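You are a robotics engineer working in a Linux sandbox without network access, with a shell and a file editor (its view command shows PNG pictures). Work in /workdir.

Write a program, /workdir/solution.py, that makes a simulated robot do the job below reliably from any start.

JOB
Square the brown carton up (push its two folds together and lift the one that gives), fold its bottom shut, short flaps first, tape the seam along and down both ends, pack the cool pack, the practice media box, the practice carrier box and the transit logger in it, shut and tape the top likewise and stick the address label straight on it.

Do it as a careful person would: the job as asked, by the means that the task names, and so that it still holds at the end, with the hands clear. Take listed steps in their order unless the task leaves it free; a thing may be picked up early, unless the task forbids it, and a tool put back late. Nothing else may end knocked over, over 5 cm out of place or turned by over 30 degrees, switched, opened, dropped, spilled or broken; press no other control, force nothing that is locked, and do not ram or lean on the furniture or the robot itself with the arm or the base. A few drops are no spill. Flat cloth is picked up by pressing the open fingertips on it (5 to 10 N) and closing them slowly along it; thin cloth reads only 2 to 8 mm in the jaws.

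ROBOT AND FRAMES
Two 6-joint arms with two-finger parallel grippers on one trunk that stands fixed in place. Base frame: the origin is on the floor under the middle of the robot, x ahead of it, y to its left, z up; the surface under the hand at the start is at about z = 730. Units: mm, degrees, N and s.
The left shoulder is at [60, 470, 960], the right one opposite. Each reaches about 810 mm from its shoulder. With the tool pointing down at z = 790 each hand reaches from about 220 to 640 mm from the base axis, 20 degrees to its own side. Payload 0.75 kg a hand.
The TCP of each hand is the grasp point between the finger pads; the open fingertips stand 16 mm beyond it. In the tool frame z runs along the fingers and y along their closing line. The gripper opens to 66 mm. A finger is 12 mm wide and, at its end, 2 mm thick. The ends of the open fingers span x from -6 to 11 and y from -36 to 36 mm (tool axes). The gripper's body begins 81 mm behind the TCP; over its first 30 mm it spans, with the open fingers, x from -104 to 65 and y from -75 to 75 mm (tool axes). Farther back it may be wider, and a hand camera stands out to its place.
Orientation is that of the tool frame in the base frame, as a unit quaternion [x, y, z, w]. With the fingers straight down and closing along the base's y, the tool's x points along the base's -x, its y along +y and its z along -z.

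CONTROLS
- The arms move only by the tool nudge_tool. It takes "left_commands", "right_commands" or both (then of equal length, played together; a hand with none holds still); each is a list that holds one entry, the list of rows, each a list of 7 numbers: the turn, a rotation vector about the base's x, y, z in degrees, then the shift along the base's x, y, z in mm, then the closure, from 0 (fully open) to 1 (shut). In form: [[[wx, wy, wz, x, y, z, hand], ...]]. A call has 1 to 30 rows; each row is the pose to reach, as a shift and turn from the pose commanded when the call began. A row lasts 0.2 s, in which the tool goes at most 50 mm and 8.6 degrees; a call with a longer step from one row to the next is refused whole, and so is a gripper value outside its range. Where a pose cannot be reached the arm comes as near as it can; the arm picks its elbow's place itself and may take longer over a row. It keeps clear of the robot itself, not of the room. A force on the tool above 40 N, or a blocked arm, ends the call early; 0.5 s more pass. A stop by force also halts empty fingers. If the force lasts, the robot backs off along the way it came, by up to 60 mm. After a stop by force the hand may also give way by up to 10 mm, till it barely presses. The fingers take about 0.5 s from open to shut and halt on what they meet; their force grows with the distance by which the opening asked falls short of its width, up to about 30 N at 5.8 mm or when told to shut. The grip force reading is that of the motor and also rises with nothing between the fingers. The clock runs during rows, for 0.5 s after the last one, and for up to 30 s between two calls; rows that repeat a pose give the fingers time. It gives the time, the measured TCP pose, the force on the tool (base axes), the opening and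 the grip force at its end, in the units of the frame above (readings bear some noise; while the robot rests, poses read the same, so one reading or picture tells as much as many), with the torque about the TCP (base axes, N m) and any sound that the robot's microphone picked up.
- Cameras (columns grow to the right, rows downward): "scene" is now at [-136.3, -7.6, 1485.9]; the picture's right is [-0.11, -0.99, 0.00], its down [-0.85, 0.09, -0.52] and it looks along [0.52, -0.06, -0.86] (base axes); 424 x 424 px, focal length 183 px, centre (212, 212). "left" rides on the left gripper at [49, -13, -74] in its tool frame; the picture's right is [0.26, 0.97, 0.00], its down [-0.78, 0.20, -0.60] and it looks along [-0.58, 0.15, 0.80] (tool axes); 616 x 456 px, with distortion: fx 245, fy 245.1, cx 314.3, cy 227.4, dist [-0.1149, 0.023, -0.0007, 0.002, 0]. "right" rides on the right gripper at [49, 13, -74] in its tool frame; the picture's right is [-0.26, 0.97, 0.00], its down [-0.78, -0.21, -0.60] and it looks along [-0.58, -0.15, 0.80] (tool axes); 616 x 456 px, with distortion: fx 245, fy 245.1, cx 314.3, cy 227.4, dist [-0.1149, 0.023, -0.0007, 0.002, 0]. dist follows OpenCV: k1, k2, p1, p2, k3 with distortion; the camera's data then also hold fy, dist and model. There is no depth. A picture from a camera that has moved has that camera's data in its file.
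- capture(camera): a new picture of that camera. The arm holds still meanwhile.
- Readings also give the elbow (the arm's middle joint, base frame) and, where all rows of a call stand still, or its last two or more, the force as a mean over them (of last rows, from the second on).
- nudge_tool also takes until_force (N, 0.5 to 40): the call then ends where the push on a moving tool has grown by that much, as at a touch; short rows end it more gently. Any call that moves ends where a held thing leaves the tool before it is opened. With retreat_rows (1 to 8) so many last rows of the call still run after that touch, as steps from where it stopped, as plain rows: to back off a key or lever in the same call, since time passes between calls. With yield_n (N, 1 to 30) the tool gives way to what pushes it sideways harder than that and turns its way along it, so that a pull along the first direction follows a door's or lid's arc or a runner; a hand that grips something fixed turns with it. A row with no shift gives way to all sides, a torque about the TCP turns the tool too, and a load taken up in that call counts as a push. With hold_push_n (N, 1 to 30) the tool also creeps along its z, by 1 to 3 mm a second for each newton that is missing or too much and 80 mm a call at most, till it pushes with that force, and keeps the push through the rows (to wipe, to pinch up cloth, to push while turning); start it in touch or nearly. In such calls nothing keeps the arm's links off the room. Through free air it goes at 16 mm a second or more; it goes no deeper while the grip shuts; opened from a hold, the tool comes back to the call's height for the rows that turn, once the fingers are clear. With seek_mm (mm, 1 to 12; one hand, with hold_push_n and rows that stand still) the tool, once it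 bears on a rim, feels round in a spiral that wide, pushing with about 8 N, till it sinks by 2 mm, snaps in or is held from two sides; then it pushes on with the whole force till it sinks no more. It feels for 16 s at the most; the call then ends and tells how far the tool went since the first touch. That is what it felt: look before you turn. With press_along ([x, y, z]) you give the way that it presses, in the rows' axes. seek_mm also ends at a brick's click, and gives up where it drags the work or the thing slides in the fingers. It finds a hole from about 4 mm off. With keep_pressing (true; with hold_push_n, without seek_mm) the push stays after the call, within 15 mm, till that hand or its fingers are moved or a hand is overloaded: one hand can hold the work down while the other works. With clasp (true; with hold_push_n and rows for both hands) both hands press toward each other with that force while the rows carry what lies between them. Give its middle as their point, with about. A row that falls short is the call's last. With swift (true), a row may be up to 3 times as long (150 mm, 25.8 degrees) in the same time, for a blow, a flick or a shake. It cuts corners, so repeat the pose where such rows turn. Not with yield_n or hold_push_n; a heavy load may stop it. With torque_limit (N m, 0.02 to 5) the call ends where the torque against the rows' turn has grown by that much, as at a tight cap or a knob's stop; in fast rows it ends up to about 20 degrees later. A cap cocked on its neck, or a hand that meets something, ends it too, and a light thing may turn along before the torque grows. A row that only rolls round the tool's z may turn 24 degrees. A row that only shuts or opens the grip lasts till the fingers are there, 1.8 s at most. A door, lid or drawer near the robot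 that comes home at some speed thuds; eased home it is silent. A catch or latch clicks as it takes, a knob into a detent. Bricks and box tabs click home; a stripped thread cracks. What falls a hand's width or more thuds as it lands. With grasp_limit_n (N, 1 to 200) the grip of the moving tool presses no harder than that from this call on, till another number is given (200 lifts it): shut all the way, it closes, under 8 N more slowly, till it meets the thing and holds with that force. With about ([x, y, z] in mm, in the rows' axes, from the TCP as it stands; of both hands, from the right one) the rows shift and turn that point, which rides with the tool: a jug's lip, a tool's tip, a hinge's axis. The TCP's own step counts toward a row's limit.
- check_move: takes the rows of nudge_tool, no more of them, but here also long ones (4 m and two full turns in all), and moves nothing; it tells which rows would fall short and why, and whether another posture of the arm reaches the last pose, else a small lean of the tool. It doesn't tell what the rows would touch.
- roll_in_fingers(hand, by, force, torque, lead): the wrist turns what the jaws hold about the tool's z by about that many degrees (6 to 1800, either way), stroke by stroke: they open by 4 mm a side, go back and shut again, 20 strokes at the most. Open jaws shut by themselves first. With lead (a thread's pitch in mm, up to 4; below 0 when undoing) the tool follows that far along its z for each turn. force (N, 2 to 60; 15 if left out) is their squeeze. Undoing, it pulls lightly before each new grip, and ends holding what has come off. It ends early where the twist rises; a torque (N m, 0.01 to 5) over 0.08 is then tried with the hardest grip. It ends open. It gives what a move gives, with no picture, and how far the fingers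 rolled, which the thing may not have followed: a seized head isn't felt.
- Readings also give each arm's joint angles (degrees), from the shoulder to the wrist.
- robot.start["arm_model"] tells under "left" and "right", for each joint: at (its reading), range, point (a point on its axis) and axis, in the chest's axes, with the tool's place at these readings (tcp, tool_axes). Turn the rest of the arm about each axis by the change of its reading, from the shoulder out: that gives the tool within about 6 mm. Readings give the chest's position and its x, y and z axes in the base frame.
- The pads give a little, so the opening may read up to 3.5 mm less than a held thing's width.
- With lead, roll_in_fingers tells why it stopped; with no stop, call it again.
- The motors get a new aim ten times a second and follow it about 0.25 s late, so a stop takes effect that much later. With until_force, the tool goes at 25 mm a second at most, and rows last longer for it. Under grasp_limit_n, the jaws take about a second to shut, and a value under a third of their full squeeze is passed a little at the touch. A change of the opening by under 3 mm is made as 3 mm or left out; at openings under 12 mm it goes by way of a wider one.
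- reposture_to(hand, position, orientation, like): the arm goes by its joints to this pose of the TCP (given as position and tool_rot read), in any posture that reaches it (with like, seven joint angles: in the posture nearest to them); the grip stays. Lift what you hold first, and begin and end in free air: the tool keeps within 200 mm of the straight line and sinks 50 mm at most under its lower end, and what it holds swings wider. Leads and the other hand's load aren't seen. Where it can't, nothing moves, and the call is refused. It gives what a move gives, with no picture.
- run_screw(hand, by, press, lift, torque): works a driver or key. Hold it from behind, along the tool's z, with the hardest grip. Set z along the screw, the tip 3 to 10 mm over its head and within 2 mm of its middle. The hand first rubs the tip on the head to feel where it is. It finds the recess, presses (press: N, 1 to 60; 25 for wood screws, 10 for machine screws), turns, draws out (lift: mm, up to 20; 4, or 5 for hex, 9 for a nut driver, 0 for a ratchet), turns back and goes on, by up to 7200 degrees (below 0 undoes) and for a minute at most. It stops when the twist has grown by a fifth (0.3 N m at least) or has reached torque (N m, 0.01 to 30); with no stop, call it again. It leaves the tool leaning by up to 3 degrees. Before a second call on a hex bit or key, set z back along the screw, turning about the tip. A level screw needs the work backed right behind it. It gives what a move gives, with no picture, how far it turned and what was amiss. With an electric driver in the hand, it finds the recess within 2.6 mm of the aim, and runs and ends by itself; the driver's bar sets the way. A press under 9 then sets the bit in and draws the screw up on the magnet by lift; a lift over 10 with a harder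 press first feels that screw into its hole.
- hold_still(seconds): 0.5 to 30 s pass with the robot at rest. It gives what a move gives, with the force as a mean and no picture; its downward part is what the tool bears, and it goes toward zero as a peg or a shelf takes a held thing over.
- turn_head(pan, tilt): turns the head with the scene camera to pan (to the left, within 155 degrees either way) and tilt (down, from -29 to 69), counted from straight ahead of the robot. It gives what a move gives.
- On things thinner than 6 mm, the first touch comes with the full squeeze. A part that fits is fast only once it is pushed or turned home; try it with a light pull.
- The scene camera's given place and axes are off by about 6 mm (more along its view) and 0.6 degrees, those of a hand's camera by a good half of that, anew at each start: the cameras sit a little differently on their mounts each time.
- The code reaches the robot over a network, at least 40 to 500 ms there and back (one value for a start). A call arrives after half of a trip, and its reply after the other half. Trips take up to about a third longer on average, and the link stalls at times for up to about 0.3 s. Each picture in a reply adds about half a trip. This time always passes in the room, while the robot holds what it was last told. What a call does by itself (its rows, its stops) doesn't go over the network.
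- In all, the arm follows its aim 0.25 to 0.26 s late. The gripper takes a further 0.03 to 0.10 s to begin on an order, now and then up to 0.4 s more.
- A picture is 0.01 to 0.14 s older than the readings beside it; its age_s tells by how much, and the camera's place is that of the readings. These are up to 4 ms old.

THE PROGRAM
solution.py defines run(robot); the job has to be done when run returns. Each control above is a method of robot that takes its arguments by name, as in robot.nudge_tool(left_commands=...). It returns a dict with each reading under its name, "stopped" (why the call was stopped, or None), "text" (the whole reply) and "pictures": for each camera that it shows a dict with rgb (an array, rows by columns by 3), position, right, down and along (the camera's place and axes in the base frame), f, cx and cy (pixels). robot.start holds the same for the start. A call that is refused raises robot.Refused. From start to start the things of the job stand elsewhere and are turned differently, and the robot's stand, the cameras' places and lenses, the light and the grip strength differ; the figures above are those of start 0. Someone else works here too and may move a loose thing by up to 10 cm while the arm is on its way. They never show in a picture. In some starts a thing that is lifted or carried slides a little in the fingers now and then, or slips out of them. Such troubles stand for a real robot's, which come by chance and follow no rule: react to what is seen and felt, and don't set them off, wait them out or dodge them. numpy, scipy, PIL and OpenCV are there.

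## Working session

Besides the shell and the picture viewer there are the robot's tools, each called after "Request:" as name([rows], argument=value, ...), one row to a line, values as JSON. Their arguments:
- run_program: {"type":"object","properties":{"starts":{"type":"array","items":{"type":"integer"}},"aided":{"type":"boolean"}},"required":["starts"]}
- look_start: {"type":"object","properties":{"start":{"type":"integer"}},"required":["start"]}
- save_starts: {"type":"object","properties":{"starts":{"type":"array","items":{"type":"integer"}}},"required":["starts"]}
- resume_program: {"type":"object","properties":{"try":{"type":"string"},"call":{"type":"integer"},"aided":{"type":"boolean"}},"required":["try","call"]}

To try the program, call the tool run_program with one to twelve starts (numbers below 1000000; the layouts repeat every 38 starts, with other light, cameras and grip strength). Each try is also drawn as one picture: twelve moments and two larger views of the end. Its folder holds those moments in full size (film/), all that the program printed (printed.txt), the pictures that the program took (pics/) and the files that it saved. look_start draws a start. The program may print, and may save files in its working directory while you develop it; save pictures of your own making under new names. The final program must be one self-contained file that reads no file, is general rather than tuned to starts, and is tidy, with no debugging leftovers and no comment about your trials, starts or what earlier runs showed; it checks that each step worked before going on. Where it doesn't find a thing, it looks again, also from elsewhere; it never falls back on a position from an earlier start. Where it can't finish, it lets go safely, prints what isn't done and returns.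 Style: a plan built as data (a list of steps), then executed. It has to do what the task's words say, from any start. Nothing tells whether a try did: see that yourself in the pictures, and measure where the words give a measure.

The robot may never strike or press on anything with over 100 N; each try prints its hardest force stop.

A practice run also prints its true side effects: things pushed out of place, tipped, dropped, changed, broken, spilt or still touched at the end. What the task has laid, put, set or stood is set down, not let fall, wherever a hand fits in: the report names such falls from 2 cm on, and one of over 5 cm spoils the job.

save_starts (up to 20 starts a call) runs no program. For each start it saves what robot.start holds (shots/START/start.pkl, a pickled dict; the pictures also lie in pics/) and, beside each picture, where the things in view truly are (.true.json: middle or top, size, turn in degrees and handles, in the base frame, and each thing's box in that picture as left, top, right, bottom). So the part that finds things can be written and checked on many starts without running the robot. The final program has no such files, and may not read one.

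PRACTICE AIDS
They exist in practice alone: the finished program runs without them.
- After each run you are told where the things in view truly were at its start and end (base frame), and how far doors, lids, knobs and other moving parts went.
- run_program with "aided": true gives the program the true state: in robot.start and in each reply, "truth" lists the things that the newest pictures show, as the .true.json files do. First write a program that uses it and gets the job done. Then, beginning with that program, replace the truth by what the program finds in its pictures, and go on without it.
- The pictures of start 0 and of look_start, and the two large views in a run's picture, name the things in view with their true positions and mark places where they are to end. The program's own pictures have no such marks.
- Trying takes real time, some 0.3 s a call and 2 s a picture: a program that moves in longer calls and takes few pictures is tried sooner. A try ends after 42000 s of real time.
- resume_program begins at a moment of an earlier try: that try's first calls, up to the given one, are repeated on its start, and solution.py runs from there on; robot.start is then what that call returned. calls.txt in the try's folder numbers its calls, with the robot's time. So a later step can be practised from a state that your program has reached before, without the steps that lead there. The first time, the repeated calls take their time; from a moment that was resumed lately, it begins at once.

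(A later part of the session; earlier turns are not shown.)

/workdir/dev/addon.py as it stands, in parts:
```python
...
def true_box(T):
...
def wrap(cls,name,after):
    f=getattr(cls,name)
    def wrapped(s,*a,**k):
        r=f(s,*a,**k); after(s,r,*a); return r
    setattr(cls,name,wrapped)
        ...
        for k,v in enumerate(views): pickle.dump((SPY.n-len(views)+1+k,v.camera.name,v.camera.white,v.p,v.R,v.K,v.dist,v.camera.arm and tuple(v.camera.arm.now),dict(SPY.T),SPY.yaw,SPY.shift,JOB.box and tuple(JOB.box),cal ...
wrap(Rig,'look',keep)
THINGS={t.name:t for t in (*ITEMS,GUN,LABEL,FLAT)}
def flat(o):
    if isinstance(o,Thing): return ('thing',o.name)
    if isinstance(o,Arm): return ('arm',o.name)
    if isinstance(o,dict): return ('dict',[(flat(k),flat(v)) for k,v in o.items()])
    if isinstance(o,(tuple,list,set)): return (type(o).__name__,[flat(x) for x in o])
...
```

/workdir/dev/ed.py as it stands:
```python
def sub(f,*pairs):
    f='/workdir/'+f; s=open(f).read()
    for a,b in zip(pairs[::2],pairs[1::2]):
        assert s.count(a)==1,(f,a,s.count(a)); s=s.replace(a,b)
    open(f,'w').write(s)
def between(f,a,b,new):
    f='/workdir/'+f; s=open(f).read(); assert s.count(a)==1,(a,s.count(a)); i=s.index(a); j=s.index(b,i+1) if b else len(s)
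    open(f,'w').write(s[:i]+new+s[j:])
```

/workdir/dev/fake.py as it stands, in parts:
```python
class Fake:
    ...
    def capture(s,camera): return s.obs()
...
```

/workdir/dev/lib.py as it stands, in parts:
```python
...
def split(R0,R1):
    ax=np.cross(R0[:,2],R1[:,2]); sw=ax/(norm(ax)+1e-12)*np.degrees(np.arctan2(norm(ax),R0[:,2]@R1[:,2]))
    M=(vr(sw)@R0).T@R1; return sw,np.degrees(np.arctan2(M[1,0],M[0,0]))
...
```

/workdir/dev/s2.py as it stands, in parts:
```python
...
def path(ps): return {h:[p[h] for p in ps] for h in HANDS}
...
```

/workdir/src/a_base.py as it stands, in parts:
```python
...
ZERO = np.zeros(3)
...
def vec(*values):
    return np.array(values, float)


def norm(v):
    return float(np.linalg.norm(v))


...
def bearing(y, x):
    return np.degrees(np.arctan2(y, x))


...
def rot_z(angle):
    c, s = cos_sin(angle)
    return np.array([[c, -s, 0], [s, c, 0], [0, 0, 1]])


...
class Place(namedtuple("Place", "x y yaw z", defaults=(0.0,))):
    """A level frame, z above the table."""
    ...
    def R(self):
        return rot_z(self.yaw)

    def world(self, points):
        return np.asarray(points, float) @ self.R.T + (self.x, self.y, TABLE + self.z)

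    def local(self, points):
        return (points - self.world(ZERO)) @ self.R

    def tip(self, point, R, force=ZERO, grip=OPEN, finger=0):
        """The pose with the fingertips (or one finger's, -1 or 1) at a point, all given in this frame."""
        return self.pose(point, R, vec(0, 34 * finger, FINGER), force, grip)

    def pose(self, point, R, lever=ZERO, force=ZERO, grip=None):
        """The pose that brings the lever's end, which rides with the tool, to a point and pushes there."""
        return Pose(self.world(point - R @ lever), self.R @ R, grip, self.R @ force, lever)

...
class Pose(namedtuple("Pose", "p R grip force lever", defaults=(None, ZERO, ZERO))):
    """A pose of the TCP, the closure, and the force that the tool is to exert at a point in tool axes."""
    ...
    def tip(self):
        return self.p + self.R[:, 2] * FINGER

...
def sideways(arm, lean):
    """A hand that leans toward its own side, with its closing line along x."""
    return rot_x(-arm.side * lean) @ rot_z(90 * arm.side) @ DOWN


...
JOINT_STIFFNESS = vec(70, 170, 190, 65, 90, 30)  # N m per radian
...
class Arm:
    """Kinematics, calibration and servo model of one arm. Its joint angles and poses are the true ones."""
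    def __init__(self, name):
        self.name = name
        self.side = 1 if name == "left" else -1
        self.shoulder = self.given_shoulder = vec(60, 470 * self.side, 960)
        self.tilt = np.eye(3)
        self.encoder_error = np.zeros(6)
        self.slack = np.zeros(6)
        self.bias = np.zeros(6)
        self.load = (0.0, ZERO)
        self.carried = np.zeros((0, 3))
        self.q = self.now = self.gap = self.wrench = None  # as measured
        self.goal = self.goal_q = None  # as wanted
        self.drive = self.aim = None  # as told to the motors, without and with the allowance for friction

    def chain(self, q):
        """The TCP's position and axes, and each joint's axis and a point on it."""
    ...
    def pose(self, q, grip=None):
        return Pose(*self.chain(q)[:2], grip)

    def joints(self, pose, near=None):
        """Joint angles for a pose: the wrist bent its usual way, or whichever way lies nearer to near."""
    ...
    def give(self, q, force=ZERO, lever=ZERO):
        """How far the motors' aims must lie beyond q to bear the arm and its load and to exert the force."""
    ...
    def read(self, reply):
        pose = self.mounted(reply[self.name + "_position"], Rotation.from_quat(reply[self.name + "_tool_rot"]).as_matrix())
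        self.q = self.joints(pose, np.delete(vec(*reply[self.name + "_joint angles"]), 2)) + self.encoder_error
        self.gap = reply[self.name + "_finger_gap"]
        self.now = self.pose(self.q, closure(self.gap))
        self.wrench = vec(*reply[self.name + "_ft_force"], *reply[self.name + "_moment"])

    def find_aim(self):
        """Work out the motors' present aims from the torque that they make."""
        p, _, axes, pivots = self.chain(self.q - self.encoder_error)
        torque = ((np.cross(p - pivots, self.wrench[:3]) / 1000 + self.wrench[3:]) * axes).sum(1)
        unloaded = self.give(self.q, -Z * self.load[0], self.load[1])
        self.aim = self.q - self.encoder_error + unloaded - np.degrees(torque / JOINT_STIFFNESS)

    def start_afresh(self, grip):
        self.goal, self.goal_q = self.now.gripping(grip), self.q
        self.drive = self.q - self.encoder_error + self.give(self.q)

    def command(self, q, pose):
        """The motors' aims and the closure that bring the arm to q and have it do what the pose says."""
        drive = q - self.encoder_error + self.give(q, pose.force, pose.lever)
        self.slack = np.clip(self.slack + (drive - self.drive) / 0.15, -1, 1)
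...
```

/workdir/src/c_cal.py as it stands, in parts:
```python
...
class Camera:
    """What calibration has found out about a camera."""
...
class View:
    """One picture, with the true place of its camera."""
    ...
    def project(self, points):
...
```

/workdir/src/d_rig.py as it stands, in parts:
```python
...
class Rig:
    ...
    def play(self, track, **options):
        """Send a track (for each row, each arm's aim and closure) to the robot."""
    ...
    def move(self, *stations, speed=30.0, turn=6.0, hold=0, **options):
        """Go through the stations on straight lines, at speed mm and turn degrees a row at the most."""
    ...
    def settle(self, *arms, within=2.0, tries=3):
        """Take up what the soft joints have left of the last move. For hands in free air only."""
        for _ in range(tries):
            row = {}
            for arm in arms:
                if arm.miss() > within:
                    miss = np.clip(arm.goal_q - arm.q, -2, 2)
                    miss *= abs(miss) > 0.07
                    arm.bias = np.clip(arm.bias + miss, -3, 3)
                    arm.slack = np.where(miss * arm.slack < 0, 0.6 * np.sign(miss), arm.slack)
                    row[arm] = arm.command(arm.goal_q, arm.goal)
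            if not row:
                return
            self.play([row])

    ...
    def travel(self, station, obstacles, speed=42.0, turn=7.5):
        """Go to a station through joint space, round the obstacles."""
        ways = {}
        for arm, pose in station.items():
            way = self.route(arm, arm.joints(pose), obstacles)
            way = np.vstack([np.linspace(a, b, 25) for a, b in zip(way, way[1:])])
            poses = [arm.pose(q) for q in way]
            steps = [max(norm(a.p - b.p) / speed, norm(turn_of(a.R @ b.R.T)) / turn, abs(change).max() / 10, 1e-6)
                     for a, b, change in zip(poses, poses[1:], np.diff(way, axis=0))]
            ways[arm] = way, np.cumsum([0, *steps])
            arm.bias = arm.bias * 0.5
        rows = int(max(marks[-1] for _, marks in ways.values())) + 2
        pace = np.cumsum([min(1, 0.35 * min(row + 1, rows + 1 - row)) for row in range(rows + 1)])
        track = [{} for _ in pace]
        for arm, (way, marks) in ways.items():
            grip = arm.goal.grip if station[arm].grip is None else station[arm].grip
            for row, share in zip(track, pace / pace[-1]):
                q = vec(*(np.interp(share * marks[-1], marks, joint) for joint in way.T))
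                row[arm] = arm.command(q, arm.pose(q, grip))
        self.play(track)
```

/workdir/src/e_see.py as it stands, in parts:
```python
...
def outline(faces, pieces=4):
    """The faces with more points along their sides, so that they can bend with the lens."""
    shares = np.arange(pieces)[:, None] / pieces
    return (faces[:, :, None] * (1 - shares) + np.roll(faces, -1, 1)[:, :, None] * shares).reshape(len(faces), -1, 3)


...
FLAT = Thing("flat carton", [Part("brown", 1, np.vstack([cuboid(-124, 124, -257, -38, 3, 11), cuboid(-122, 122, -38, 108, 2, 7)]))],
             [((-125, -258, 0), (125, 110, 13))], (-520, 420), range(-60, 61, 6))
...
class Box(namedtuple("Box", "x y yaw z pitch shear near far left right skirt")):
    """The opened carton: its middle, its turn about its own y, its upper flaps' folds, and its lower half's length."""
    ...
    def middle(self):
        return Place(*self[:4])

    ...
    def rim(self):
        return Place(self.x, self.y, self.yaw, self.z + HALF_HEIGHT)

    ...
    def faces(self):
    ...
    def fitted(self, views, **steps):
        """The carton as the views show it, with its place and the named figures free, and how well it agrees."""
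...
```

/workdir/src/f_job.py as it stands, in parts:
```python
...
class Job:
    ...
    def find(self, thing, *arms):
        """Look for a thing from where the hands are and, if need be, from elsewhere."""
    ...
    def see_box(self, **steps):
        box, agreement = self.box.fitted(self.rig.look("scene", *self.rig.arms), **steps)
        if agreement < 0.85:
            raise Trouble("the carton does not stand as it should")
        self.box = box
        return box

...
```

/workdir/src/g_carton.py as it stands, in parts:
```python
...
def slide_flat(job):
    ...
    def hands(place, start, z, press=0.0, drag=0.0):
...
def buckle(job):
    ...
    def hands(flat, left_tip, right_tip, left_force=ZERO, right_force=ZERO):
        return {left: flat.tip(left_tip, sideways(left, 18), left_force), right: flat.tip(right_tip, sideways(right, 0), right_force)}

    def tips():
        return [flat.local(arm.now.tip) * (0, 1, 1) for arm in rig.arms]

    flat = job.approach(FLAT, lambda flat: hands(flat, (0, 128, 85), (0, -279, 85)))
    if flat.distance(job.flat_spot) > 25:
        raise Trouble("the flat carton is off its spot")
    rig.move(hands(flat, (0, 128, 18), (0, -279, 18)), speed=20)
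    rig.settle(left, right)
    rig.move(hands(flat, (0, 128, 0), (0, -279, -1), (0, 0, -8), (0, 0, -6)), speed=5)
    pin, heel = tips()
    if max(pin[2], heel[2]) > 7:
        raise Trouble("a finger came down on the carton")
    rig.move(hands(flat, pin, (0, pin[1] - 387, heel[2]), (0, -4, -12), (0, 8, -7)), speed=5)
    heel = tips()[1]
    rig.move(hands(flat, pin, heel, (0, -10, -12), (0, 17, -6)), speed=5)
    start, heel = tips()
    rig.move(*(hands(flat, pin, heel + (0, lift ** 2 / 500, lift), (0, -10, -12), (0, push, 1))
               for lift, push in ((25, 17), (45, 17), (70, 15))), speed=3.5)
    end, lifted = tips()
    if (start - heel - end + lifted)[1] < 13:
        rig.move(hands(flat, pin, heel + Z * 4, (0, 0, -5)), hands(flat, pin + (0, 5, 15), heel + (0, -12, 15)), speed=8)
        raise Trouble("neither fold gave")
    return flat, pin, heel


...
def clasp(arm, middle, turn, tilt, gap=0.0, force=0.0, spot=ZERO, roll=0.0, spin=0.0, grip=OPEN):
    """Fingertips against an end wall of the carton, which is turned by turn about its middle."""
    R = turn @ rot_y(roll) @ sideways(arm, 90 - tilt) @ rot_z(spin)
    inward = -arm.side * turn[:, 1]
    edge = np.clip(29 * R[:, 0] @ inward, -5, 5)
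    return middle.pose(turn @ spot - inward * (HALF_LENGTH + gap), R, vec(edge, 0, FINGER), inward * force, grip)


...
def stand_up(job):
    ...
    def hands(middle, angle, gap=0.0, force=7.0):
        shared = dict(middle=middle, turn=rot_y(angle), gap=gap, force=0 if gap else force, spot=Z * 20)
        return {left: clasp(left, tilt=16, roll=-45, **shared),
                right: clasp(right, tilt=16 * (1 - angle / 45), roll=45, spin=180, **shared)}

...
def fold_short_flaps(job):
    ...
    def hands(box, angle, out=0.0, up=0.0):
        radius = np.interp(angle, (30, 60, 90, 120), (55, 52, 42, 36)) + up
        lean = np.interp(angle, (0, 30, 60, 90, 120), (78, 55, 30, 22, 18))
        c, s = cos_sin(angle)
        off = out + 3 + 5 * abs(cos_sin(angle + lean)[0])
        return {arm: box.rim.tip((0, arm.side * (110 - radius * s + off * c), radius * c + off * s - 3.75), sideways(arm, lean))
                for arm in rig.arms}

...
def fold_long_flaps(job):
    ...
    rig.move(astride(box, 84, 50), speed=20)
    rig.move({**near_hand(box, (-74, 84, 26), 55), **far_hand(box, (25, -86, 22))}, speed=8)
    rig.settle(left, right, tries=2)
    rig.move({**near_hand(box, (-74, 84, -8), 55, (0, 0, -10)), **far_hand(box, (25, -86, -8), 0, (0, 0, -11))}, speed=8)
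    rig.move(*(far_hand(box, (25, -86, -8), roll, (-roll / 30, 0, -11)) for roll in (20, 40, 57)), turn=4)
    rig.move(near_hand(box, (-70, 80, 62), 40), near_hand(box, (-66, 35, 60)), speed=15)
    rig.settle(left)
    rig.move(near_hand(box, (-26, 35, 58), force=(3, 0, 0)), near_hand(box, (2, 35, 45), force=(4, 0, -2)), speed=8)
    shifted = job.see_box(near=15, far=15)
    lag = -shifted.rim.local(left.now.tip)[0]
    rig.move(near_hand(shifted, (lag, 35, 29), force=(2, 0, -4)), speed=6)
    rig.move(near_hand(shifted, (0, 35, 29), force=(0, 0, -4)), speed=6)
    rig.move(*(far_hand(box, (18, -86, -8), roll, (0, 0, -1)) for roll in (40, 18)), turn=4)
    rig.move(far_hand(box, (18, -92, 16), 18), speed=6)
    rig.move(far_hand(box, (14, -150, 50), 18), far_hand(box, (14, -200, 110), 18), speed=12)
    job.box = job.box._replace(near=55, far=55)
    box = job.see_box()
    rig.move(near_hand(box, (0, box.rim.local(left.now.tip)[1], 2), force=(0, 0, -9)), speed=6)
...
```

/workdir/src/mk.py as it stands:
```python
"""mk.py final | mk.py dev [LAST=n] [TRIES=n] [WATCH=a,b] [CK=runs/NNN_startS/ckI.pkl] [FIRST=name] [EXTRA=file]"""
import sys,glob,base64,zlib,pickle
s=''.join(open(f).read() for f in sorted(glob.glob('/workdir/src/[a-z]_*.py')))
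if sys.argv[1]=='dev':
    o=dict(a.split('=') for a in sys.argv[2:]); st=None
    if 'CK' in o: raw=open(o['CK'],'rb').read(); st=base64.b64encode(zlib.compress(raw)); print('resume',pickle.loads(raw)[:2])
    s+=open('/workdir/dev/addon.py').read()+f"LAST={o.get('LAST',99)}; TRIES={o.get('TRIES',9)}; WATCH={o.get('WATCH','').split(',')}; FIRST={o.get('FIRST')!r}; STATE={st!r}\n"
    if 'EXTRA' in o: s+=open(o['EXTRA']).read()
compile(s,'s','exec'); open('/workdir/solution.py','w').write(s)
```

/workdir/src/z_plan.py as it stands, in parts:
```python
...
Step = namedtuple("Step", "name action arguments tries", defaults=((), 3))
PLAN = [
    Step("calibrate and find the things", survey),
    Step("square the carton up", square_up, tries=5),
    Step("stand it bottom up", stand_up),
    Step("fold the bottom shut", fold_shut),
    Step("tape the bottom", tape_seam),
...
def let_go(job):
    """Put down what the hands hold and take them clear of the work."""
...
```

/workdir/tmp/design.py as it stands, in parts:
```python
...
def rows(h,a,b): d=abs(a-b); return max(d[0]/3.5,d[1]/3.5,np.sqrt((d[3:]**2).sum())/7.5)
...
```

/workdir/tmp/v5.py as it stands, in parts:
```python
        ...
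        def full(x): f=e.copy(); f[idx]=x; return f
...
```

```bash
cd /workdir && grep -E "slide_flat:107[78]|buckle|square_up|find flat|set_down:97[01]" runs/084_start6/log.txt | cut -c1-170; cat > tmp/vb.py <<'E'
import glob,pickle,sys
from PIL import Image
for f in sorted(glob.glob('/workdir/src/[a-z]_*.py')): exec(compile(open(f).read(),f,'exec'))
np.set_printoptions(precision=1,suppress=True,linewidth=200)
def I(v): return '['+' '.join('%d'%round(x) for x in np.ravel(v))+']'
def views(run):
    out={}; f=open(f'/workdir/runs/{run}/views.pkl','rb')
    while True:
        try: n,name,white,p,R,K,dist,now,T,yaw,shift,box,who=pickle.load(f)
        except EOFError: return out
        v=View.__new__(View); v.camera=Camera(name); v.camera.white=white; v.p,v.R,v.K,v.dist,v.maps=p,R,K,dist,{}; v.T=T; v.box=box and Box(*box); v.who=who; v.now=now and Pose(*now); v.mine=lambda p,yaw=yaw,shift=shift:np.asarray(p,float)@rot_z(yaw).T+shift
        v.file=f'/workdir/runs/{run}/pics/{n:03d}_{name}.png'; out[n]=v
def load(V,*ns):
    for n in ns: V[n].rgb=np.array(Image.open(V[n].file).convert('RGB'))
    return [V[n] for n in ns]
def draw(vs,faces,out='/workdir/tmp/m.png',scale=1):
    ims=[]
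    for v in vs:
        im=v.rgb.copy()
        for F,col in zip(faces,[(255,0,0),(0,255,0),(0,0,255)]):
            for face in outline(F,8): cv2.polylines(im,[(v.project(face)*16).astype(np.int32)],True,col,1,cv2.LINE_AA,4)
        if v.camera.name!='scene': im=im[::-1,::-1]
        ims.append(np.pad(im,((0,456-len(im)),(0,0),(0,0))))
    Image.fromarray(cv2.resize(np.hstack(ims),None,fx=scale,fy=scale,interpolation=cv2.INTER_AREA)).save(out)
E
ls runs/084_start6/pics | tail -8
```

```text
37 55 m set_down:970 l[389 351 16]e[-1 1 0]g53 r[349 -476 245]e[0 0 0]  
51 78 m set_down:970 l[570 245 10]e[0 0 0]g39 r[349 -476 245]e[0 0 0]  
68 111 m set_down:970 l[450 245 11]e[0 0 3]g54 r[349 -476 245]e[0 0 0]  
  find flat carton [350 -46 20] T[351 -45 20 2 0]
76 122 m slide_flat:1077 l[30 80 9]e[-3 2 -1] r[-2 -129 13]e[0 1 3]F[-5 -4 25]  
77 125 m slide_flat:1078 l[120 106 9]e[6 4 -1] r[18 -87 13]e[6 -5 3]  
  find flat carton [386 11 4] T[388 12 4 2 0]
  find flat carton [388 11 4] T[388 12 4 2 0]
86 135 t buckle:1095 l[-2 127 84]e[-2 -1 -1] r[1 -279 83]e[1 0 -2]  
  find flat carton [390 11 4] T[388 12 4 2 0]
90 137 m buckle:1098 l[-4 128 17]e[-4 0 -1] r[0 -279 16]e[0 0 -2]  T[394 -63 4 6] p0 r-0 s-88 
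93 139 s buckle:1099 l[2 129 18]e[2 1 0] r[0 -279 17]e[0 0 -1]  
94 141 m buckle:1100 l[-1 130 0]e[-1 2 0]F[-9 8 27] r[-1 -279 0]e[-1 0 1]  T[394 -63 4 6] p0 r-0 s-88 
96 143 m buckle:1104 l[-1 130 0]e[-1 0 0]F[-7 10 30] r[4 -268 0]e[4 -11 0]  T[394 -57 4 6] p0 r-0 s-88 
98 144 m buckle:1106 l[-1 130 0]e[-1 0 0]F[-11 19 17] r[3 -258 0]e[3 10 1]  T[394 -51 3 7] p-0 r-0 s-88 
100 150 m buckle:1108 l[-2 130 0]e[-2 0 0]F[-10 18 15] r[5 -232 81]e[5 15 11]  T[394 -39 3 47] p-0 r0 s-55 
102 152 m square_up:1130 l[1 132 1]e[1 2 1] r[4 -227 93]e[4 -2 4]  T[395 -35 3 54] p0 r-1 s-55 
104 155 m square_up:1131 l[1 132 1]e[1 2 1] r[5 -127 147]e[5 -4 6]  T[392 15 3 81] p0 r1 s-5 
108 157 s square_up:1132 l[1 132 1]e[1 2 1] r[0 -123 143]e[0 0 1]  
109 163 m square_up:1136 l[382 142 1]e[1 2 1] r[355 -73 147]e[-6 -2 -6]  T[380 13 -3 79] p-0 r0 s-3 
113 166 s square_up:1137 l[382 142 1]e[0 1 1] r[360 -71 152]e[-1 0 -1]b[3 -9 6 3 -2 4]  
114 167 m square_up:1138 l[382 142 1]e[0 1 1] r[358 -71 145]e[-2 -1 -1]b[3 -9 6 3 -2 4]  T[381 14 -2 79] p-0 r0 s-2 
116 171 m square_up:1139 l[370 322 201]e[0 2 0] r[358 -71 144]e[-2 -1 -1]b[3 -9 6 3 -2 4]  T[382 14 -2 79] p-0 r0 s-2 
118 176 m square_up:1141 l[370 322 201]e[0 2 0] r[348 55 105]e[-3 2 10]b[3 -9 6 3 -2 4]  T[376 101 -5 56] p-0 r-0 s45 
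120 181 m square_up:1143 l[370 322 201]e[0 2 0] r[360 -137 187]e[-2 2 2]b[3 -9 6 3 -2 4]  T[375 39 -4 77] p-0 r-0 s-12 
198_scene.json
198_scene.png
199_scene.json
199_scene.png
200_left.json
200_left.png
201_right.json
201_right.png
```

```bash
cd /workdir && ls runs/084_start6/pics/*.png | xargs -n1 basename | tr '\n' ' ' | sed 's/.png//g' | cut -c1-700; python3 - <<'E'
exec(open('/workdir/tmp/vb.py').read())
V=views('084_start6'); print([(n,v.camera.name[0]) for n,v in V.items()][:24], len(V))
E
ls runs/084_start6/pics/*.png | wc -l; sed -n '1,26p' runs/084_start6/calls.txt | tr '\n' ';'
```

```text
000_left 000_right 000_scene 001_left 002_right 004_left 005_right 008_left 009_right 011_left 012_right 015_left 016_right 018_left 019_right 022_left 023_right 027_scene 028_left 029_right 033_scene 034_left 049_scene 050_left 068_scene 069_left 088_scene 089_left 090_right 096_scene 097_left 098_right 100_scene 101_left 102_right 104_scene 105_left 106_right 108_scene 112_scene 114_scene 116_scene 118_scene 120_scene 122_scene 127_scene 132_scene 134_scene 136_scene 138_scene 139_scene 140_left 141_right 144_scene 145_left 146_right 148_scene 153_scene 155_scene 158_scene 160_scene 162_scene 163_scene 164_left 165_right 168_scene 169_left 170_right 172_scene 175_scene 177_scene 179_scene 
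[(1, 'l'), (2, 'r'), (4, 'l'), (5, 'r'), (7, 'l'), (8, 'r'), (10, 'l'), (11, 'r'), (13, 'l'), (14, 'r'), (16, 'l'), (17, 'r'), (19, 'l'), (20, 'r'), (23, 's'), (24, 'l'), (25, 'r'), (28, 's'), (29, 'l'), (41, 's'), (42, 'l'), (56, 's'), (57, 'l'), (72, 's')] 53
84
1 0.1 s capture;2 0.2 s capture;3 3.3 s nudge_tool;4 3.4 s capture;5 3.6 s capture;6 8.9 s nudge_tool;7 9.0 s capture;8 9.1 s capture;9 12.0 s nudge_tool;10 12.1 s capture;11 12.2 s capture;12 15.4 s nudge_tool;13 15.5 s capture;14 15.7 s capture;15 18.4 s nudge_tool;16 18.5 s capture;17 18.6 s capture;18 21.6 s nudge_tool;19 21.7 s capture;20 21.8 s capture;21 23.4 s turn_head;22 28.1 s nudge_tool;23 28.1 s capture;24 28.3 s capture;25 28.4 s capture;26 38.3 s hold_still;
```

```bash
cd /workdir && cat > tmp/p.py <<'E'
import sys; sys.path.insert(0,'dev')
from ed import *
sub('tmp/vb.py',"""'rb')
""","""'rb')
    pics=sorted(glob.glob(f'/workdir/runs/{run}/pics/*.png'),key=lambda p:int(p.split('/')[-1].split('_')[0])); calls=[int(l.split()[0]) for l in open(f'/workdir/runs/{run}/calls.txt') if 'capture' in l]; files=dict(zip(calls[::-1],pics[::-1]))
""","f'/workdir/runs/{run}/pics/{n:03d}_{name}.png'","files.get(n)")
E
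python3 tmp/p.py; python3 - <<'E'
exec(open('/workdir/tmp/vb.py').read())
import time
V=views('084_start6'); ns=list(V)[-3:]; vs=load(V,*ns); print([v.file[-14:] for v in vs]); b=vs[0].box
for g in [dict(near=45,far=48,left=90,right=95),dict(near=30,far=48,left=90,right=95)]:
    t=time.time(); r,a=b._replace(**g).fitted(vs,near=12,far=8); print(I(r),a,time.time()-t)
tr=Box(379,-10,-1,126,0,2,31,50,88,100,126)
draw(vs,[r.middle.world(r.faces()),tr.middle.world(tr.faces())],scale=.9)
E
```

```text
['/199_scene.png', 's/200_left.png', '/201_right.png']
[377 -10 0 126 0 2 35 50 90 95 126] 0.9862887532609119 0.3453052043914795
[378 -11 0 126 0 2 35 50 90 95 126] 0.9865027256118744 0.21849393844604492
```

View /workdir/tmp/m.png

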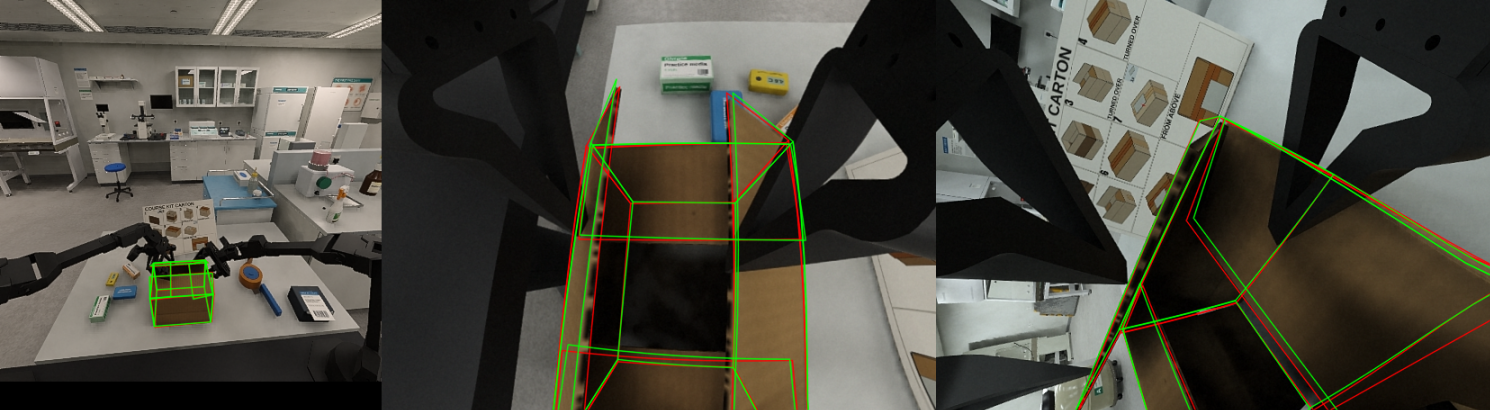

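```bash
cd /workdir && cat > tmp/p.py <<'E'
import sys; sys.path.insert(0,'dev')
from ed import *
sub('src/g_carton.py','''(0, -279, -1), (0, 0, -8), (0, 0, -6)), speed=5)''','''(0, -279, -3), (0, 0, -5)), speed=5)''',
'''    rig.move(hands(flat, pin, (0, pin[1] - 387, heel[2]), (0, -4, -12), (0, 8, -7)), speed=5)
    heel = tips()[1]
    rig.move(hands(flat, pin, heel, (0, -10, -12), (0, 17, -6)), speed=5)
''','''    rig.move(hands(flat, pin, heel + Z, (0, 0, -8)), hands(flat, pin, (0, pin[1] - 388, heel[2]), (0, -3, -8), (0, 7, 0)), speed=5)
    heel[1] = np.clip(tips()[1][1], pin[1] - 394, pin[1] - 382)
    rig.move(hands(flat, pin, heel, (0, -10, -11), (0, 16, -2)), speed=5)
''','(0, -10, -12), (0, push, 1))','(0, -10, -11), (0, push, 0))','((25, 17), (45, 17), (70, 15))','((25, 16), (45, 16), (68, 14))',
'''        return {arm: box.rim.tip((0, arm.side * (110 - radius * s + off * c), radius * c + off * s - 3.75), sideways(arm, lean))
                for arm in rig.arms}''','''        push = 0 if out else (40 + 1.5 * angle) / radius
        return {arm: box.rim.tip((0, arm.side * (110 - radius * s + off * c), radius * c + off * s - 3.75), sideways(arm, lean),
                                 -push * vec(0, arm.side * c, s)) for arm in rig.arms}''',
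'''    shifted = job.see_box(near=15, far=15)
''','''    job.box = box._replace(x=box.x + 8, near=38, far=48, left=88, right=95)
    shifted = job.see_box(near=12, far=8)
''','''        return {left: clasp(left, tilt=16, roll=-45, **shared),''','''        return {left: clasp(left, tilt=16, roll=-45, spin=180, **shared),''')
sub('src/d_rig.py','arm.bias = np.clip(arm.bias + miss, -3, 3)','arm.bias = np.clip(arm.bias + miss, -2, 2)')
sub('dev/addon.py',"wrap(Rig,'look',keep)","""wrap(Rig,'look',keep)
def servo(rig,r,*a):
    with open('servo.pkl','ab') as f:
        for a in rig.arms:
            if a.aim is not None: pickle.dump((SPY.n,a.name,a.q-a.encoder_error,a.aim,a.wrench,a.bias,a.slack,a.goal.force,a.load[0],bool(rig.reply['stopped'])),f)
wrap(Rig,'read',servo)""")
E
python3 tmp/p.py; python3 dev/dry.py "[3,6]" 1:4
```

```text
3 153; 6 198; 
stand_up:139 l margin 6:-3 3:-2 n2
stand_up:139 l step 3:-355 6:-355 n2/workdir/src/a_base.py:33: RuntimeWarning: invalid value encountered in divide
  return np.asarray(v, float) / np.linalg.norm(v)
```

```bash
cd /workdir && sed -i 's/tilt=16, roll=-45, spin=180/tilt=16, roll=-60, spin=180/' src/g_carton.py && sed -i 's|return np.asarray(v, float) / np.linalg.norm(v)$|return np.asarray(v, float) / max(norm(v), 1e-9)|' src/a_base.py && python3 dev/dry.py "[3,6]" 1:4
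```

```text
3 153; 6 198; 
stand_up:139 l margin 3:-3 6:-3 n2
stand_up:139 l step 3:-355 6:-355 n2
```

```bash
cd /workdir && cat > tmp/t1.py <<'E'
import glob
for f in sorted(glob.glob('/workdir/src/[a-z]_*.py')): exec(compile(open(f).read(),f,'exec'))
np.set_printoptions(precision=0,suppress=True,linewidth=200)
for a in Arm('left'),Arm('right'):
  for r in range(-180,181,30):
    print(a.name,r,*[a.joints(clasp(a,Place(375,10,0,140),np.eye(3),16,roll=r,spin=s)).round() for s in (0,180)])
E
python3 tmp/t1.py
```

```text
left -180 [  24.   50.  115.  117.  100. -167.] [ 24.  50. 115. 117. 100.  13.]
left -150 [  26.   48.  121.  125.   98. -140.] [ 26.  48. 121. 125.  98.  40.]
left -120 [  27.   43.  127.  132.   91. -111.] [ 27.  43. 127. 132.  91.  69.]
left -90 [ 28.  37. 130. 133.  81. -81.] [ 28.  37. 130. 133.  81.  99.]
left -60 [ 27.  32. 130. 128.  71. -47.] [ 27.  32. 130. 128.  71. 133.]
left -30 [ 26.  29. 127. 116.  64.  -9.] [ 26.  29. 127. 116.  64. 171.]
left 0 [ 24.  30. 122. 103.  65.  28.] [  24.   30.  122.  103.   65. -152.]
left 30 [ 22.  34. 116.  95.  71.  62.] [  22.   34.  116.   95.   71. -118.]
left 60 [ 21.  39. 110.  92.  80.  92.] [ 21.  39. 110.  92.  80. -88.]
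left 90 [ 20.  44. 107.  94.  88. 118.] [ 20.  44. 107.  94.  88. -62.]
left 120 [ 21.  48. 107. 100.  94. 143.] [ 21.  48. 107. 100.  94. -37.]
left 150 [ 22.  50. 110. 107.  99. 168.] [ 22.  50. 110. 107.  99. -12.]
left 180 [  24.   50.  115.  117.  100. -167.] [ 24.  50. 115. 117. 100.  13.]
right -180 [  27.   51.  113.  120.   98. -166.] [ 27.  51. 113. 120.  98.  14.]
right -150 [  29.   48.  119.  129.   96. -139.] [ 29.  48. 119. 129.  96.  41.]
right -120 [  31.   44.  125.  135.   90. -111.] [ 31.  44. 125. 135.  90.  69.]
right -90 [ 31.  38. 128. 136.  80. -80.] [ 31.  38. 128. 136.  80. 100.]
right -60 [ 31.  33. 128. 131.  69. -46.] [ 31.  33. 128. 131.  69. 134.]
right -30 [ 29.  30. 125. 119.  63.  -9.] [ 29.  30. 125. 119.  63. 171.]
right 0 [ 27.  31. 120. 106.  63.  29.] [  27.   31.  120.  106.   63. -151.]
right 30 [ 25.  35. 114.  97.  70.  63.] [  25.   35.  114.   97.   70. -117.]
right 60 [ 24.  40. 109.  94.  78.  93.] [ 24.  40. 109.  94.  78. -87.]
right 90 [ 23.  45. 106.  96.  86. 119.] [ 23.  45. 106.  96.  86. -61.]
right 120 [ 24.  49. 106. 102.  93. 144.] [ 24.  49. 106. 102.  93. -36.]
right 150 [ 25.  51. 108. 110.  97. 169.] [ 25.  51. 108. 110.  97. -11.]
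right 180 [  27.   51.  113.  120.   98. -166.] [ 27.  51. 113. 120.  98.  14.]
```

```bash
cd /workdir && cat > tmp/p.py <<'E'
import sys; sys.path.insert(0,'dev')
from ed import *
sub('src/g_carton.py','tilt=16, roll=-60, spin=180','tilt=16, roll=-45','force=0 if gap else force, spot=Z * 20)','force=0 if gap else force, spot=Z * 26)')
E
python3 tmp/p.py; python3 dev/dry.py "[3,6]" 1:4;  python3 src/mk.py dev LAST=4 TRIES=1 WATCH=buckle,square_up,stand_up,fold_short_flaps,fold_long_flaps,slide_box
```

```text
3 150; 6 194; 
```

Request:
run_program(starts=[3,6], aided=true)

```text
start 3: the program ran to its end; ended at 148 s after 90 calls; force stops 0; side effects: none; picture: runs/085_start3/film.png
truly, at the start (base frame, mm): brown carton middle [420.0, -15.0, 732.0], turned -90.0 degrees; cool pack middle [367.0, 174.0, 742.0], turned 162.0 degrees; brown carton inside top [375.0, -15.0, 808.0], turned -90.0 degrees; practice media box middle [363.0, 392.0, 749.0], turned -106.0 degrees; practice carrier box middle [549.0, 256.0, 743.0], turned -108.0 degrees; transit logger middle [432.0, 276.0, 739.0], turned 107.0 degrees; address label middle [375.0, -535.0, 806.0], turned -90.0 degrees; brown carton back bottom flap middle [331.0, -165.0, 741.0], turned to 0.0 degrees (shut 90.0, open 0.0); brown carton back wall middle [420.0, -165.0, 741.0], turned to 178.0 degrees (shut 90.0, open 0.0); brown carton front bottom flap middle [331.0, -15.0, 732.0], turned to 0.0 degrees (shut 90.0, open 0.0); brown carton left bottom flap middle [335.0, 20.0, 738.0], turned to 0.0 degrees (shut 90.0, open 0.0); brown carton left wall middle [420.0, 20.0, 738.0], turned to 2.0 degrees (shut 90.0, open 0.0); brown carton back top flap middle [509.0,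 -165.0, 741.0], turned to 0.0 degrees (shut 90.0, open 0.0); brown carton front top flap middle [509.0, -15.0, 732.0], turned to 0.0 degrees (shut 90.0, open 0.0); brown carton left top flap middle [505.0, 20.0, 738.0], turned to 0.0 degrees (shut 90.0, open 0.0); blue tape gun middle [444.0, -391.0, 759.0], turned 10.0 degrees
truly, at the end (base frame, mm): brown carton middle [391.0, -3.0, 732.0], turned -88.0 degrees; cool pack middle [565.0, 281.0, 742.0], turned -134.0 degrees; brown carton inside top [346.0, -5.0, 808.0], turned -88.0 degrees; practice media box middle [363.0, 392.0, 749.0], turned -106.0 degrees; practice carrier box middle [506.0, 384.0, 743.0], turned 136.0 degrees; transit logger middle [432.0, 276.0, 739.0], turned 107.0 degrees; address label middle [375.0, -535.0, 806.0], turned -90.0 degrees; label feeder middle [401.0, -535.0, 767.0], turned -90.0 degrees; blue tape gun middle [444.0, -391.0, 759.0], turned 10.0 degrees; brown carton right bottom flap middle [312.0, -191.0, 734.0], turned to -0.1 degrees (shut 90.0, open 0.0); brown carton right wall middle [397.0, -188.0, 734.0], turned to 2.0 degrees (shut 90.0, open 0.0); brown carton right top flap middle [482.0, -185.0, 734.0], turned to -0.1 degrees (shut 90.0, open 0.0); brown carton back bottom flap middle [307.0, -156.0, 741.0], turned to 0.1 degrees (shut 90.0, open 0.0); brown carton back wall middle [396.0, -153.0, 741.0], turned to 178.0 degrees (shut 90.0, open 0.0); brown carton left wall middle [389.0, 32.0, 738.0], turned to 2.0 degrees (shut 90.0, open 0.0); brown carton back top flap middle [484.0, -150.0, 741.0], turned to 0.1 degrees (shut 90.0, open 0.0)
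truly, parts that move: brown carton back bottom flap turns from 90 (shut) to 0 (open) degrees: 0 at the start, 0 to 0.1 on the way, 0.1 at the end; brown carton back wall turns from 90 (shut) to 0 (open) degrees: 178 at the start, 178 to 178 on the way, 178 at the end; brown carton front bottom flap turns from 90 (shut) to 0 (open) degrees: 0 at the start, 0 to 0 on the way, 0 at the end; brown carton left bottom flap turns from 90 (shut) to 0 (open) degrees: 0 at the start, 0 to 0.4 on the way, 0.4 at the end; brown carton left wall turns from 90 (shut) to 0 (open) degrees: 2 at the start, 2 to 2 on the way, 2 at the end; brown carton back top flap turns from 90 (shut) to 0 (open) degrees: 0 at the start, 0 to 0.1 on the way, 0.1 at the end; brown carton front top flap turns from 90 (shut) to 0 (open) degrees: 0 at the start, 0 to 0.1 on the way, 0.1 at the end; brown carton left top flap turns from 90 (shut) to 0 (open) degrees: 0 at the start, 0 to 0 on the way, 0 at the end
square the carton up: neither fold gave
GAVE UP at 1

start 6: the program ran to its end; ended at 157 s after 108 calls; force stops 0; side effects: none; picture: runs/085_start6/film.png
truly, at the start (base frame, mm): brown carton middle [354.0, -45.0, 732.0], turned -70.0 degrees; cool pack middle [340.0, 164.0, 742.0], turned -5.0 degrees; brown carton inside top [312.0, -60.0, 808.0], turned -70.0 degrees; practice media box middle [370.0, 318.0, 749.0], turned -1.0 degrees; practice carrier box middle [467.0, 161.0, 743.0], turned -95.0 degrees; transit logger middle [532.0, 330.0, 739.0], turned 173.0 degrees; address label middle [289.0, -543.0, 806.0], turned -96.0 degrees; brown carton left wall middle [342.0, -12.0, 738.0], turned to 2.0 degrees (shut 90.0, open 0.0); brown carton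 left top flap middle [422.0, 17.0, 738.0], turned to 0.0 degrees (shut 90.0, open 0.0); brown carton left bottom flap middle [262.0, -41.0, 738.0], turned to 0.0 degrees (shut 90.0, open 0.0); brown carton front bottom flap middle [270.0, -75.0, 732.0], turned to 0.0 degrees (shut 90.0, open 0.0); brown carton front top flap middle [437.0, -15.0, 732.0], turned to 0.0 degrees (shut 90.0, open 0.0); brown carton back bottom flap middle [322.0, -216.0, 741.0], turned to 0.0 degrees (shut 90.0, open 0.0); brown carton back wall middle [405.0, -186.0, 741.0], turned to 178.0 degrees (shut 90.0, open 0.0); brown carton back top flap middle [489.0, -155.0, 741.0], turned to 0.0 degrees (shut 90.0, open 0.0); blue tape gun middle [440.0, -366.0, 759.0], turned 8.0 degrees
truly, at the end (base frame, mm): brown carton middle [396.0, 20.0, 732.0], turned -89.0 degrees; cool pack middle [450.0, 247.0, 742.0], turned 90.0 degrees; brown carton inside top [351.0, 19.0, 808.0], turned -89.0 degrees; practice media box middle [392.0, 352.0, 749.0], turned 2.0 degrees; practice carrier box middle [572.0, 244.0, 743.0], turned 45.0 degrees; transit logger middle [532.0, 330.0, 739.0], turned 173.0 degrees; address label middle [289.0, -543.0, 806.0], turned -96.0 degrees; label feeder middle [314.0, -546.0, 767.0], turned -96.0 degrees; blue tape gun middle [440.0, -366.0, 759.0], turned 8.0 degrees; brown carton right bottom flap middle [315.0, -167.0, 734.0], turned to -0.0 degrees (shut 90.0, open 0.0); brown carton right wall middle [400.0, -165.0, 734.0], turned to 2.0 degrees (shut 90.0, open 0.0); brown carton left wall middle [395.0, 55.0, 738.0], turned to 2.0 degrees (shut 90.0, open 0.0); brown carton left bottom flap middle [310.0, 53.0, 738.0], turned to 0.0 degrees (shut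 90.0, open 0.0); brown carton left top flap middle [480.0, 57.0, 738.0], turned to 0.0 degrees (shut 90.0, open 0.0); brown carton right top flap middle [485.0, -163.0, 734.0], turned to -0.1 degrees (shut 90.0, open 0.0); brown carton back bottom flap middle [310.0, -132.0, 741.0], turned to 0.0 degrees (shut 90.0, open 0.0)
truly, parts that move: brown carton left wall turns from 90 (shut) to 0 (open) degrees: 2 at the start, 2 to 2 on the way, 2 at the end; brown carton left top flap turns from 90 (shut) to 0 (open) degrees: 0 at the start, 0 to 0 on the way, 0 at the end; brown carton left bottom flap turns from 90 (shut) to 0 (open) degrees: 0 at the start, 0 to 0 on the way, 0 at the end; brown carton front bottom flap turns from 90 (shut) to 0 (open) degrees: 0 at the start, 0 to 0.1 on the way, 0.1 at the end; brown carton front top flap turns from 90 (shut) to 0 (open) degrees: 0 at the start, 0 to 0.2 on the way, 0.2 at the end; brown carton back bottom flap turns from 90 (shut) to 0 (open) degrees: 0 at the start, 0 to 0 on the way, 0 at the end; brown carton back wall turns from 90 (shut) to 0 (open) degrees: 178 at the start, 178 to 178 on the way, 178 at the end; brown carton back top flap turns from 90 (shut) to 0 (open) degrees: 0 at the start, 0 to 0.1 on the way, 0.1 at the end
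square the carton up: neither fold gave
GAVE UP at 1
```

```bash
cd /workdir; for s in 3 6; do grep -E "buckle" runs/085_start$s/log.txt | tail -7| cut -c1-170; done; cat > tmp/sv2.py <<'E'
exec(open('/workdir/tmp/vb.py').read())
np.set_printoptions(precision=2)
for run in sys.argv[1:]:
    f=open(f'/workdir/runs/{run}/servo.pkl','rb'); D=[]
    while True:
        try: D.append(pickle.load(f))
        except EOFError: break
    for name in('left','right'):
        a=Arm(name); rows=[]; last=None
        for n,h,q,aim,w,bias,slack,F,ld,st in D:
            if h!=name or st or (last is not None and norm(aim-last)<1e-6): continue
            last=aim; p,_,ax,pv=a.chain(q); tq=-((np.cross(p-pv,w[:3])/1000+w[3:])*ax).sum(1); rows.append((aim-q,tq,a.give(q),slack,np.full(6,norm(F)+ld)))
        A=np.array(rows); print(run,name,len(A)); out=[]
        for j in range(6):
            e,t,g,s,F=A[:,:,j].T; M=np.c_[t,g,np.ones(len(t))]; c=np.linalg.lstsq(M,e,rcond=None)[0]; free=(F==0)&(abs(s)>.9)
            out.append((57.3/c[0],c[1],c[2],(e-M@c).std(),np.median((t*s)[free]),np.median((t*s)[free])*c[0],np.median(t[free&(s>0)]),np.median(t[free&(s<0)])))
        for k,r in zip('K sag off res Tf deg T+ T-'.split(),np.array(out).T): print('  ',k,r)
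E
python3 tmp/sv2.py 085_start3 085_start6
```

```text
73 119 m buckle:1098 l[-1 127 17]e[-1 -1 -1] r[1 -279 17]e[1 0 -1]  T[394 -92 1 6] p-0 r-0 s-88 
76 121 s buckle:1099 l[1 128 17]e[1 0 -1] r[0 -279 17]e[0 0 -1]  
77 123 m buckle:1100 l[-1 129 0]e[-1 1 0] r[2 -278 0]e[2 1 3]  T[394 -92 1 6] p-0 r-0 s-88 
79 126 m buckle:1104 l[-2 129 1]e[-2 0 0] r[1 -259 1]e[1 -1 1]  T[393 -81 1 6] p0 r-0 s-88 
81 127 m buckle:1106 l[-1 129 0]e[-1 0 0]F[-12 21 24] r[4 -259 1]e[4 0 1]  T[394 -81 2 6] p0 r-0 s-88 
83 133 m buckle:1108 l[-1 129 0]e[-1 0 0]F[-11 21 24] r[4 -251 71]e[4 -1 2]  T[394 -78 1 41] p0 r-11 s-88 
85 136 m buckle:1112 l[-2 136 13]e[-2 2 -3] r[-1 -273 16]e[-1 -1 0]  T[393 -82 2 6] p-0 r-0 s-88 
90 130 m buckle:1098 l[-4 129 15]e[-4 1 -3] r[0 -278 16]e[0 1 -2]  T[393 -65 1 6] p-0 r-0 s-88 
94 133 s buckle:1099 l[0 128 18]e[0 0 0] r[0 -279 19]e[0 0 1]b[3 -6 1 -7 6 9]  
95 134 m buckle:1100 l[-2 130 0]e[-2 2 0] r[-1 -280 0]e[-1 -1 3]b[3 -6 1 -7 6 9]  T[393 -65 1 6] p-0 r-0 s-88 
97 136 m buckle:1104 l[-2 130 1]e[-2 0 0] r[-1 -259 3]e[-1 -1 3]b[3 -6 1 -7 6 9]  T[394 -54 1 6] p0 r-0 s-88 
99 138 m buckle:1106 l[-2 130 0]e[-2 0 0]F[-11 20 23] r[1 -258 4]e[1 1 4]F[-4 -22 7]b[3 -6 1 -7 6 9]  T[395 -54 1 6] p0 r-0 s-88 
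101 143 m buckle:1108 l[-1 130 0]e[-1 0 0]F[-10 19 22] r[2 -250 76]e[2 -1 5]b[3 -6 1 -7 6 9]  T[395 -50 2 43] p0 r-11 s-88 
103 146 m buckle:1112 l[-2 135 15]e[-2 1 -1] r[-2 -272 20]e[-2 -2 1]b[3 -6 1 -7 6 9]  T[395 -55 1 6] p0 r-0 s-88 
085_start3 left 45
   K [  79.33  186.36  255.66 5209.4  1121.4   -19.11]
   sag [ 0.    0.72  1.95  1.6  -0.59 -2.52]
   off [-0.02 -0.55  0.53 -0.32 -0.49  0.18]
   res [0.33 0.63 0.38 0.77 0.44 0.79]
   Tf [ 0.09  0.27  1.65 -0.06  0.14  0.01]
   deg [ 0.06  0.08  0.37 -0.    0.01 -0.02]
   T+ [-0.01 -0.23  1.72 -0.04  0.26 -0.01]
   T- [-0.09 -0.38 -1.64  0.08 -0.05 -0.01]
085_start3 right 25
   K [ 67.35 298.83 258.52 127.31 303.09   7.67]
   sag [ 0.   -0.11  1.77  1.36  1.55 -1.18]
   off [ 0.17 -0.9   0.13 -0.18  0.31  0.18]
   res [0.36 0.48 0.38 0.44 0.56 0.64]
   Tf [ 0.11  0.27  1.34  0.03  0.7  -0.02]
   deg [ 0.09  0.05  0.3   0.01  0.13 -0.12]
   T+ [ 0.15 -0.04  1.44 -0.15  0.7  -0.01]
   T- [-0.11 -0.79 -1.2  -0.04 -0.59  0.04]
085_start6 left 60
   K [  94.94  182.23  270.98 -479.1  1423.35   30.41]
   sag [ 0.    0.27  0.92  1.51  0.94 -0.57]
   off [-0.26 -0.76 -0.05 -0.1  -0.1   0.06]
   res [0.27 0.56 0.28 0.31 0.31 0.37]
   Tf [ 0.07  0.7   1.07 -0.05  0.01  0.02]
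   deg [0.04 0.22 0.23 0.01 0.   0.03]
   T+ [0.14 0.77 1.14 0.05 0.33 0.01]
   T- [ 0.01 -0.68 -0.8   0.11  0.13 -0.02]
085_start6 right 27
   K [ 71.1  201.13 260.98 145.61 217.56  10.48]
   sag [ 0.    0.93  2.79  1.69  0.55 -0.69]
   off [ 0.05 -0.42  0.61 -0.08  0.05  0.27]
   res [0.4  0.46 0.27 0.54 0.35 0.7 ]
   Tf [0.13 1.03 1.24 0.04 0.69 0.01]
   deg [0.11 0.29 0.27 0.01 0.18 0.05]
   T+ [ 0.23  0.14  1.24 -0.1   1.02 -0.01]
   T- [-0.08 -1.12 -1.33 -0.05 -0.39 -0.02]
```

```bash
cd /workdir && cat > tmp/p.py <<'E'
import sys; sys.path.insert(0,'dev')
from ed import *
sub('src/a_base.py','''        self.drive = self.aim = None  # as told to the motors, without and with the allowance for friction
''','''        self.drive = self.aim = None  # as told to the motors, without and with the allowance for friction
        self.doubt = 1.0  # how far the aim is in doubt, from 0 to 1
''','''np.degrees(torque / JOINT_STIFFNESS)

    def start''','''np.degrees(torque / JOINT_STIFFNESS)
        self.doubt = 0.9

    def refine_aim(self):
        """After a long move through free air, what the arm has missed tells where its aim truly is."""
        self.aim = self.aim + self.doubt * np.clip(self.q - self.goal_q - self.bias, -2, 2)
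        self.doubt = max(self.doubt / (1 + self.doubt), 0.1)

    def start''')
sub('src/d_rig.py','''arm.pose(q, grip))
        self.play(track)
''','''arm.pose(q, grip))
        self.play(track)
        for arm in station:
            arm.refine_aim()
''')
between('dev/addon.py','def servo(','THINGS=','')
E
python3 tmp/p.py; cat > dev/x_buckle.py <<'E'
def theta():
    SPY.T={}; SPY.capture(camera='scene'); th=[180-t['now'] if 'back' in n else t['now'] for n,t in SPY.T.items() if n.endswith('wall')]; return th[0] if th else -1
def trial(job,ll,rl,rz):
    rig,(left,right)=job.rig,job.rig.arms
    def hands(flat,a,b,fa=ZERO,fb=ZERO): return {left:flat.tip(a,sideways(left,ll),fa),right:flat.tip(b,sideways(right,rl),fb)}
    def tips(): return [flat.local(arm.now.tip)*(0,1,1) for arm in rig.arms]
    def leans(): return [round(-a.side*bearing(*(flat.R.T@a.now.R[:,2])[1:]*(1,-1)),1) for a in rig.arms]
    flat=job.find(FLAT,left)
    rig.move(hands(flat,(0,126,30),(0,-282,30)),speed=35)
    rig.move(hands(flat,(0,126,3),(0,-282,18)),speed=12)
    back=np.clip(flat.y-job.flat_spot.y,0,6)
    rig.move(hands(flat,(0,118-back,2),(0,-282,10)),hands(flat,(0,118-back,0),(0,-282,-3),(0,0,-7)),speed=5)
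    pin,heel=tips(); fz=-5 if rz<0 else 0; heel[2]+=max(rz,0)
    rig.move(hands(flat,pin,heel+Z,(0,0,-8)),hands(flat,pin,(0,pin[1]-392,heel[2]),(0,-2,-8),(0,1,fz*.3)),speed=5)
    heel[1]=pin[1]-388
    rig.move(hands(flat,pin,heel,(0,-4,-9),(0,8,fz)),speed=4)
    out=[ll,rl,rz,'|',*[t[1:] for t in tips()],'|']
    for lift,F in ((16,7),(16,10),(16,13),(16,16),(16,19),(45,19)):
        rig.move(hands(flat,pin,heel+(0,lift**2/600,lift),(0,-.65*F,-10),(0,F,0)),speed=4)
        th=theta(); out.append(th)
        if th>5: break
    out+=['|',*[t[1:] for t in tips()],leans(),I(left.wrench[:3]),I(right.wrench[:3]),true_box(SPY.T).split()[-2:-1]]
    with open('trials.txt','a') as f: print(*out,file=f)
    rig.move(hands(flat,pin,heel+Z*4,(0,0,-5)),hands(flat,pin+(0,5,15),heel+(0,-12,15)),speed=9)
    if th>2.1:
        rig.move(hands(flat,(0,110,80),(0,-282,30)),hands(flat,(0,-45,80),(0,-282,30)),speed=35)
        rig.move(hands(flat,(0,-55,10),(0,-282,30),(0,0,-3)),speed=14)
        rig.move(hands(flat,(0,-55,50),(0,-282,30)),hands(flat,(0,126,60),(0,-282,30)),speed=35)
def trials(job):
    slide_flat(job); rig=job.rig; flat=job.places[FLAT]
    start=lambda:job.travel({rig.left:flat.tip((0,128,85),sideways(rig.left,18)),rig.right:flat.tip((0,-280,85),sideways(rig.right,0))})
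    start()
    for t in [(18,0,-1),(18,0,2),(18,-8,-1),(18,-8,2),(12,-8,-1),(24,-8,-1),(12,0,-1),(24,0,-1),(18,-14,-1),(18,5,-1),(7,-8,-1),(30,-8,-1)]:
        try: trial(job,*t)
        except Trouble as e:
            with open('trials.txt','a') as f: print(t,e,file=f)
            let_go(job); start()
PLAN[1]=Step('trials',trials)
E
python3 src/mk.py dev LAST=1 TRIES=1 EXTRA=dev/x_buckle.py
```

```text
(no output)
```

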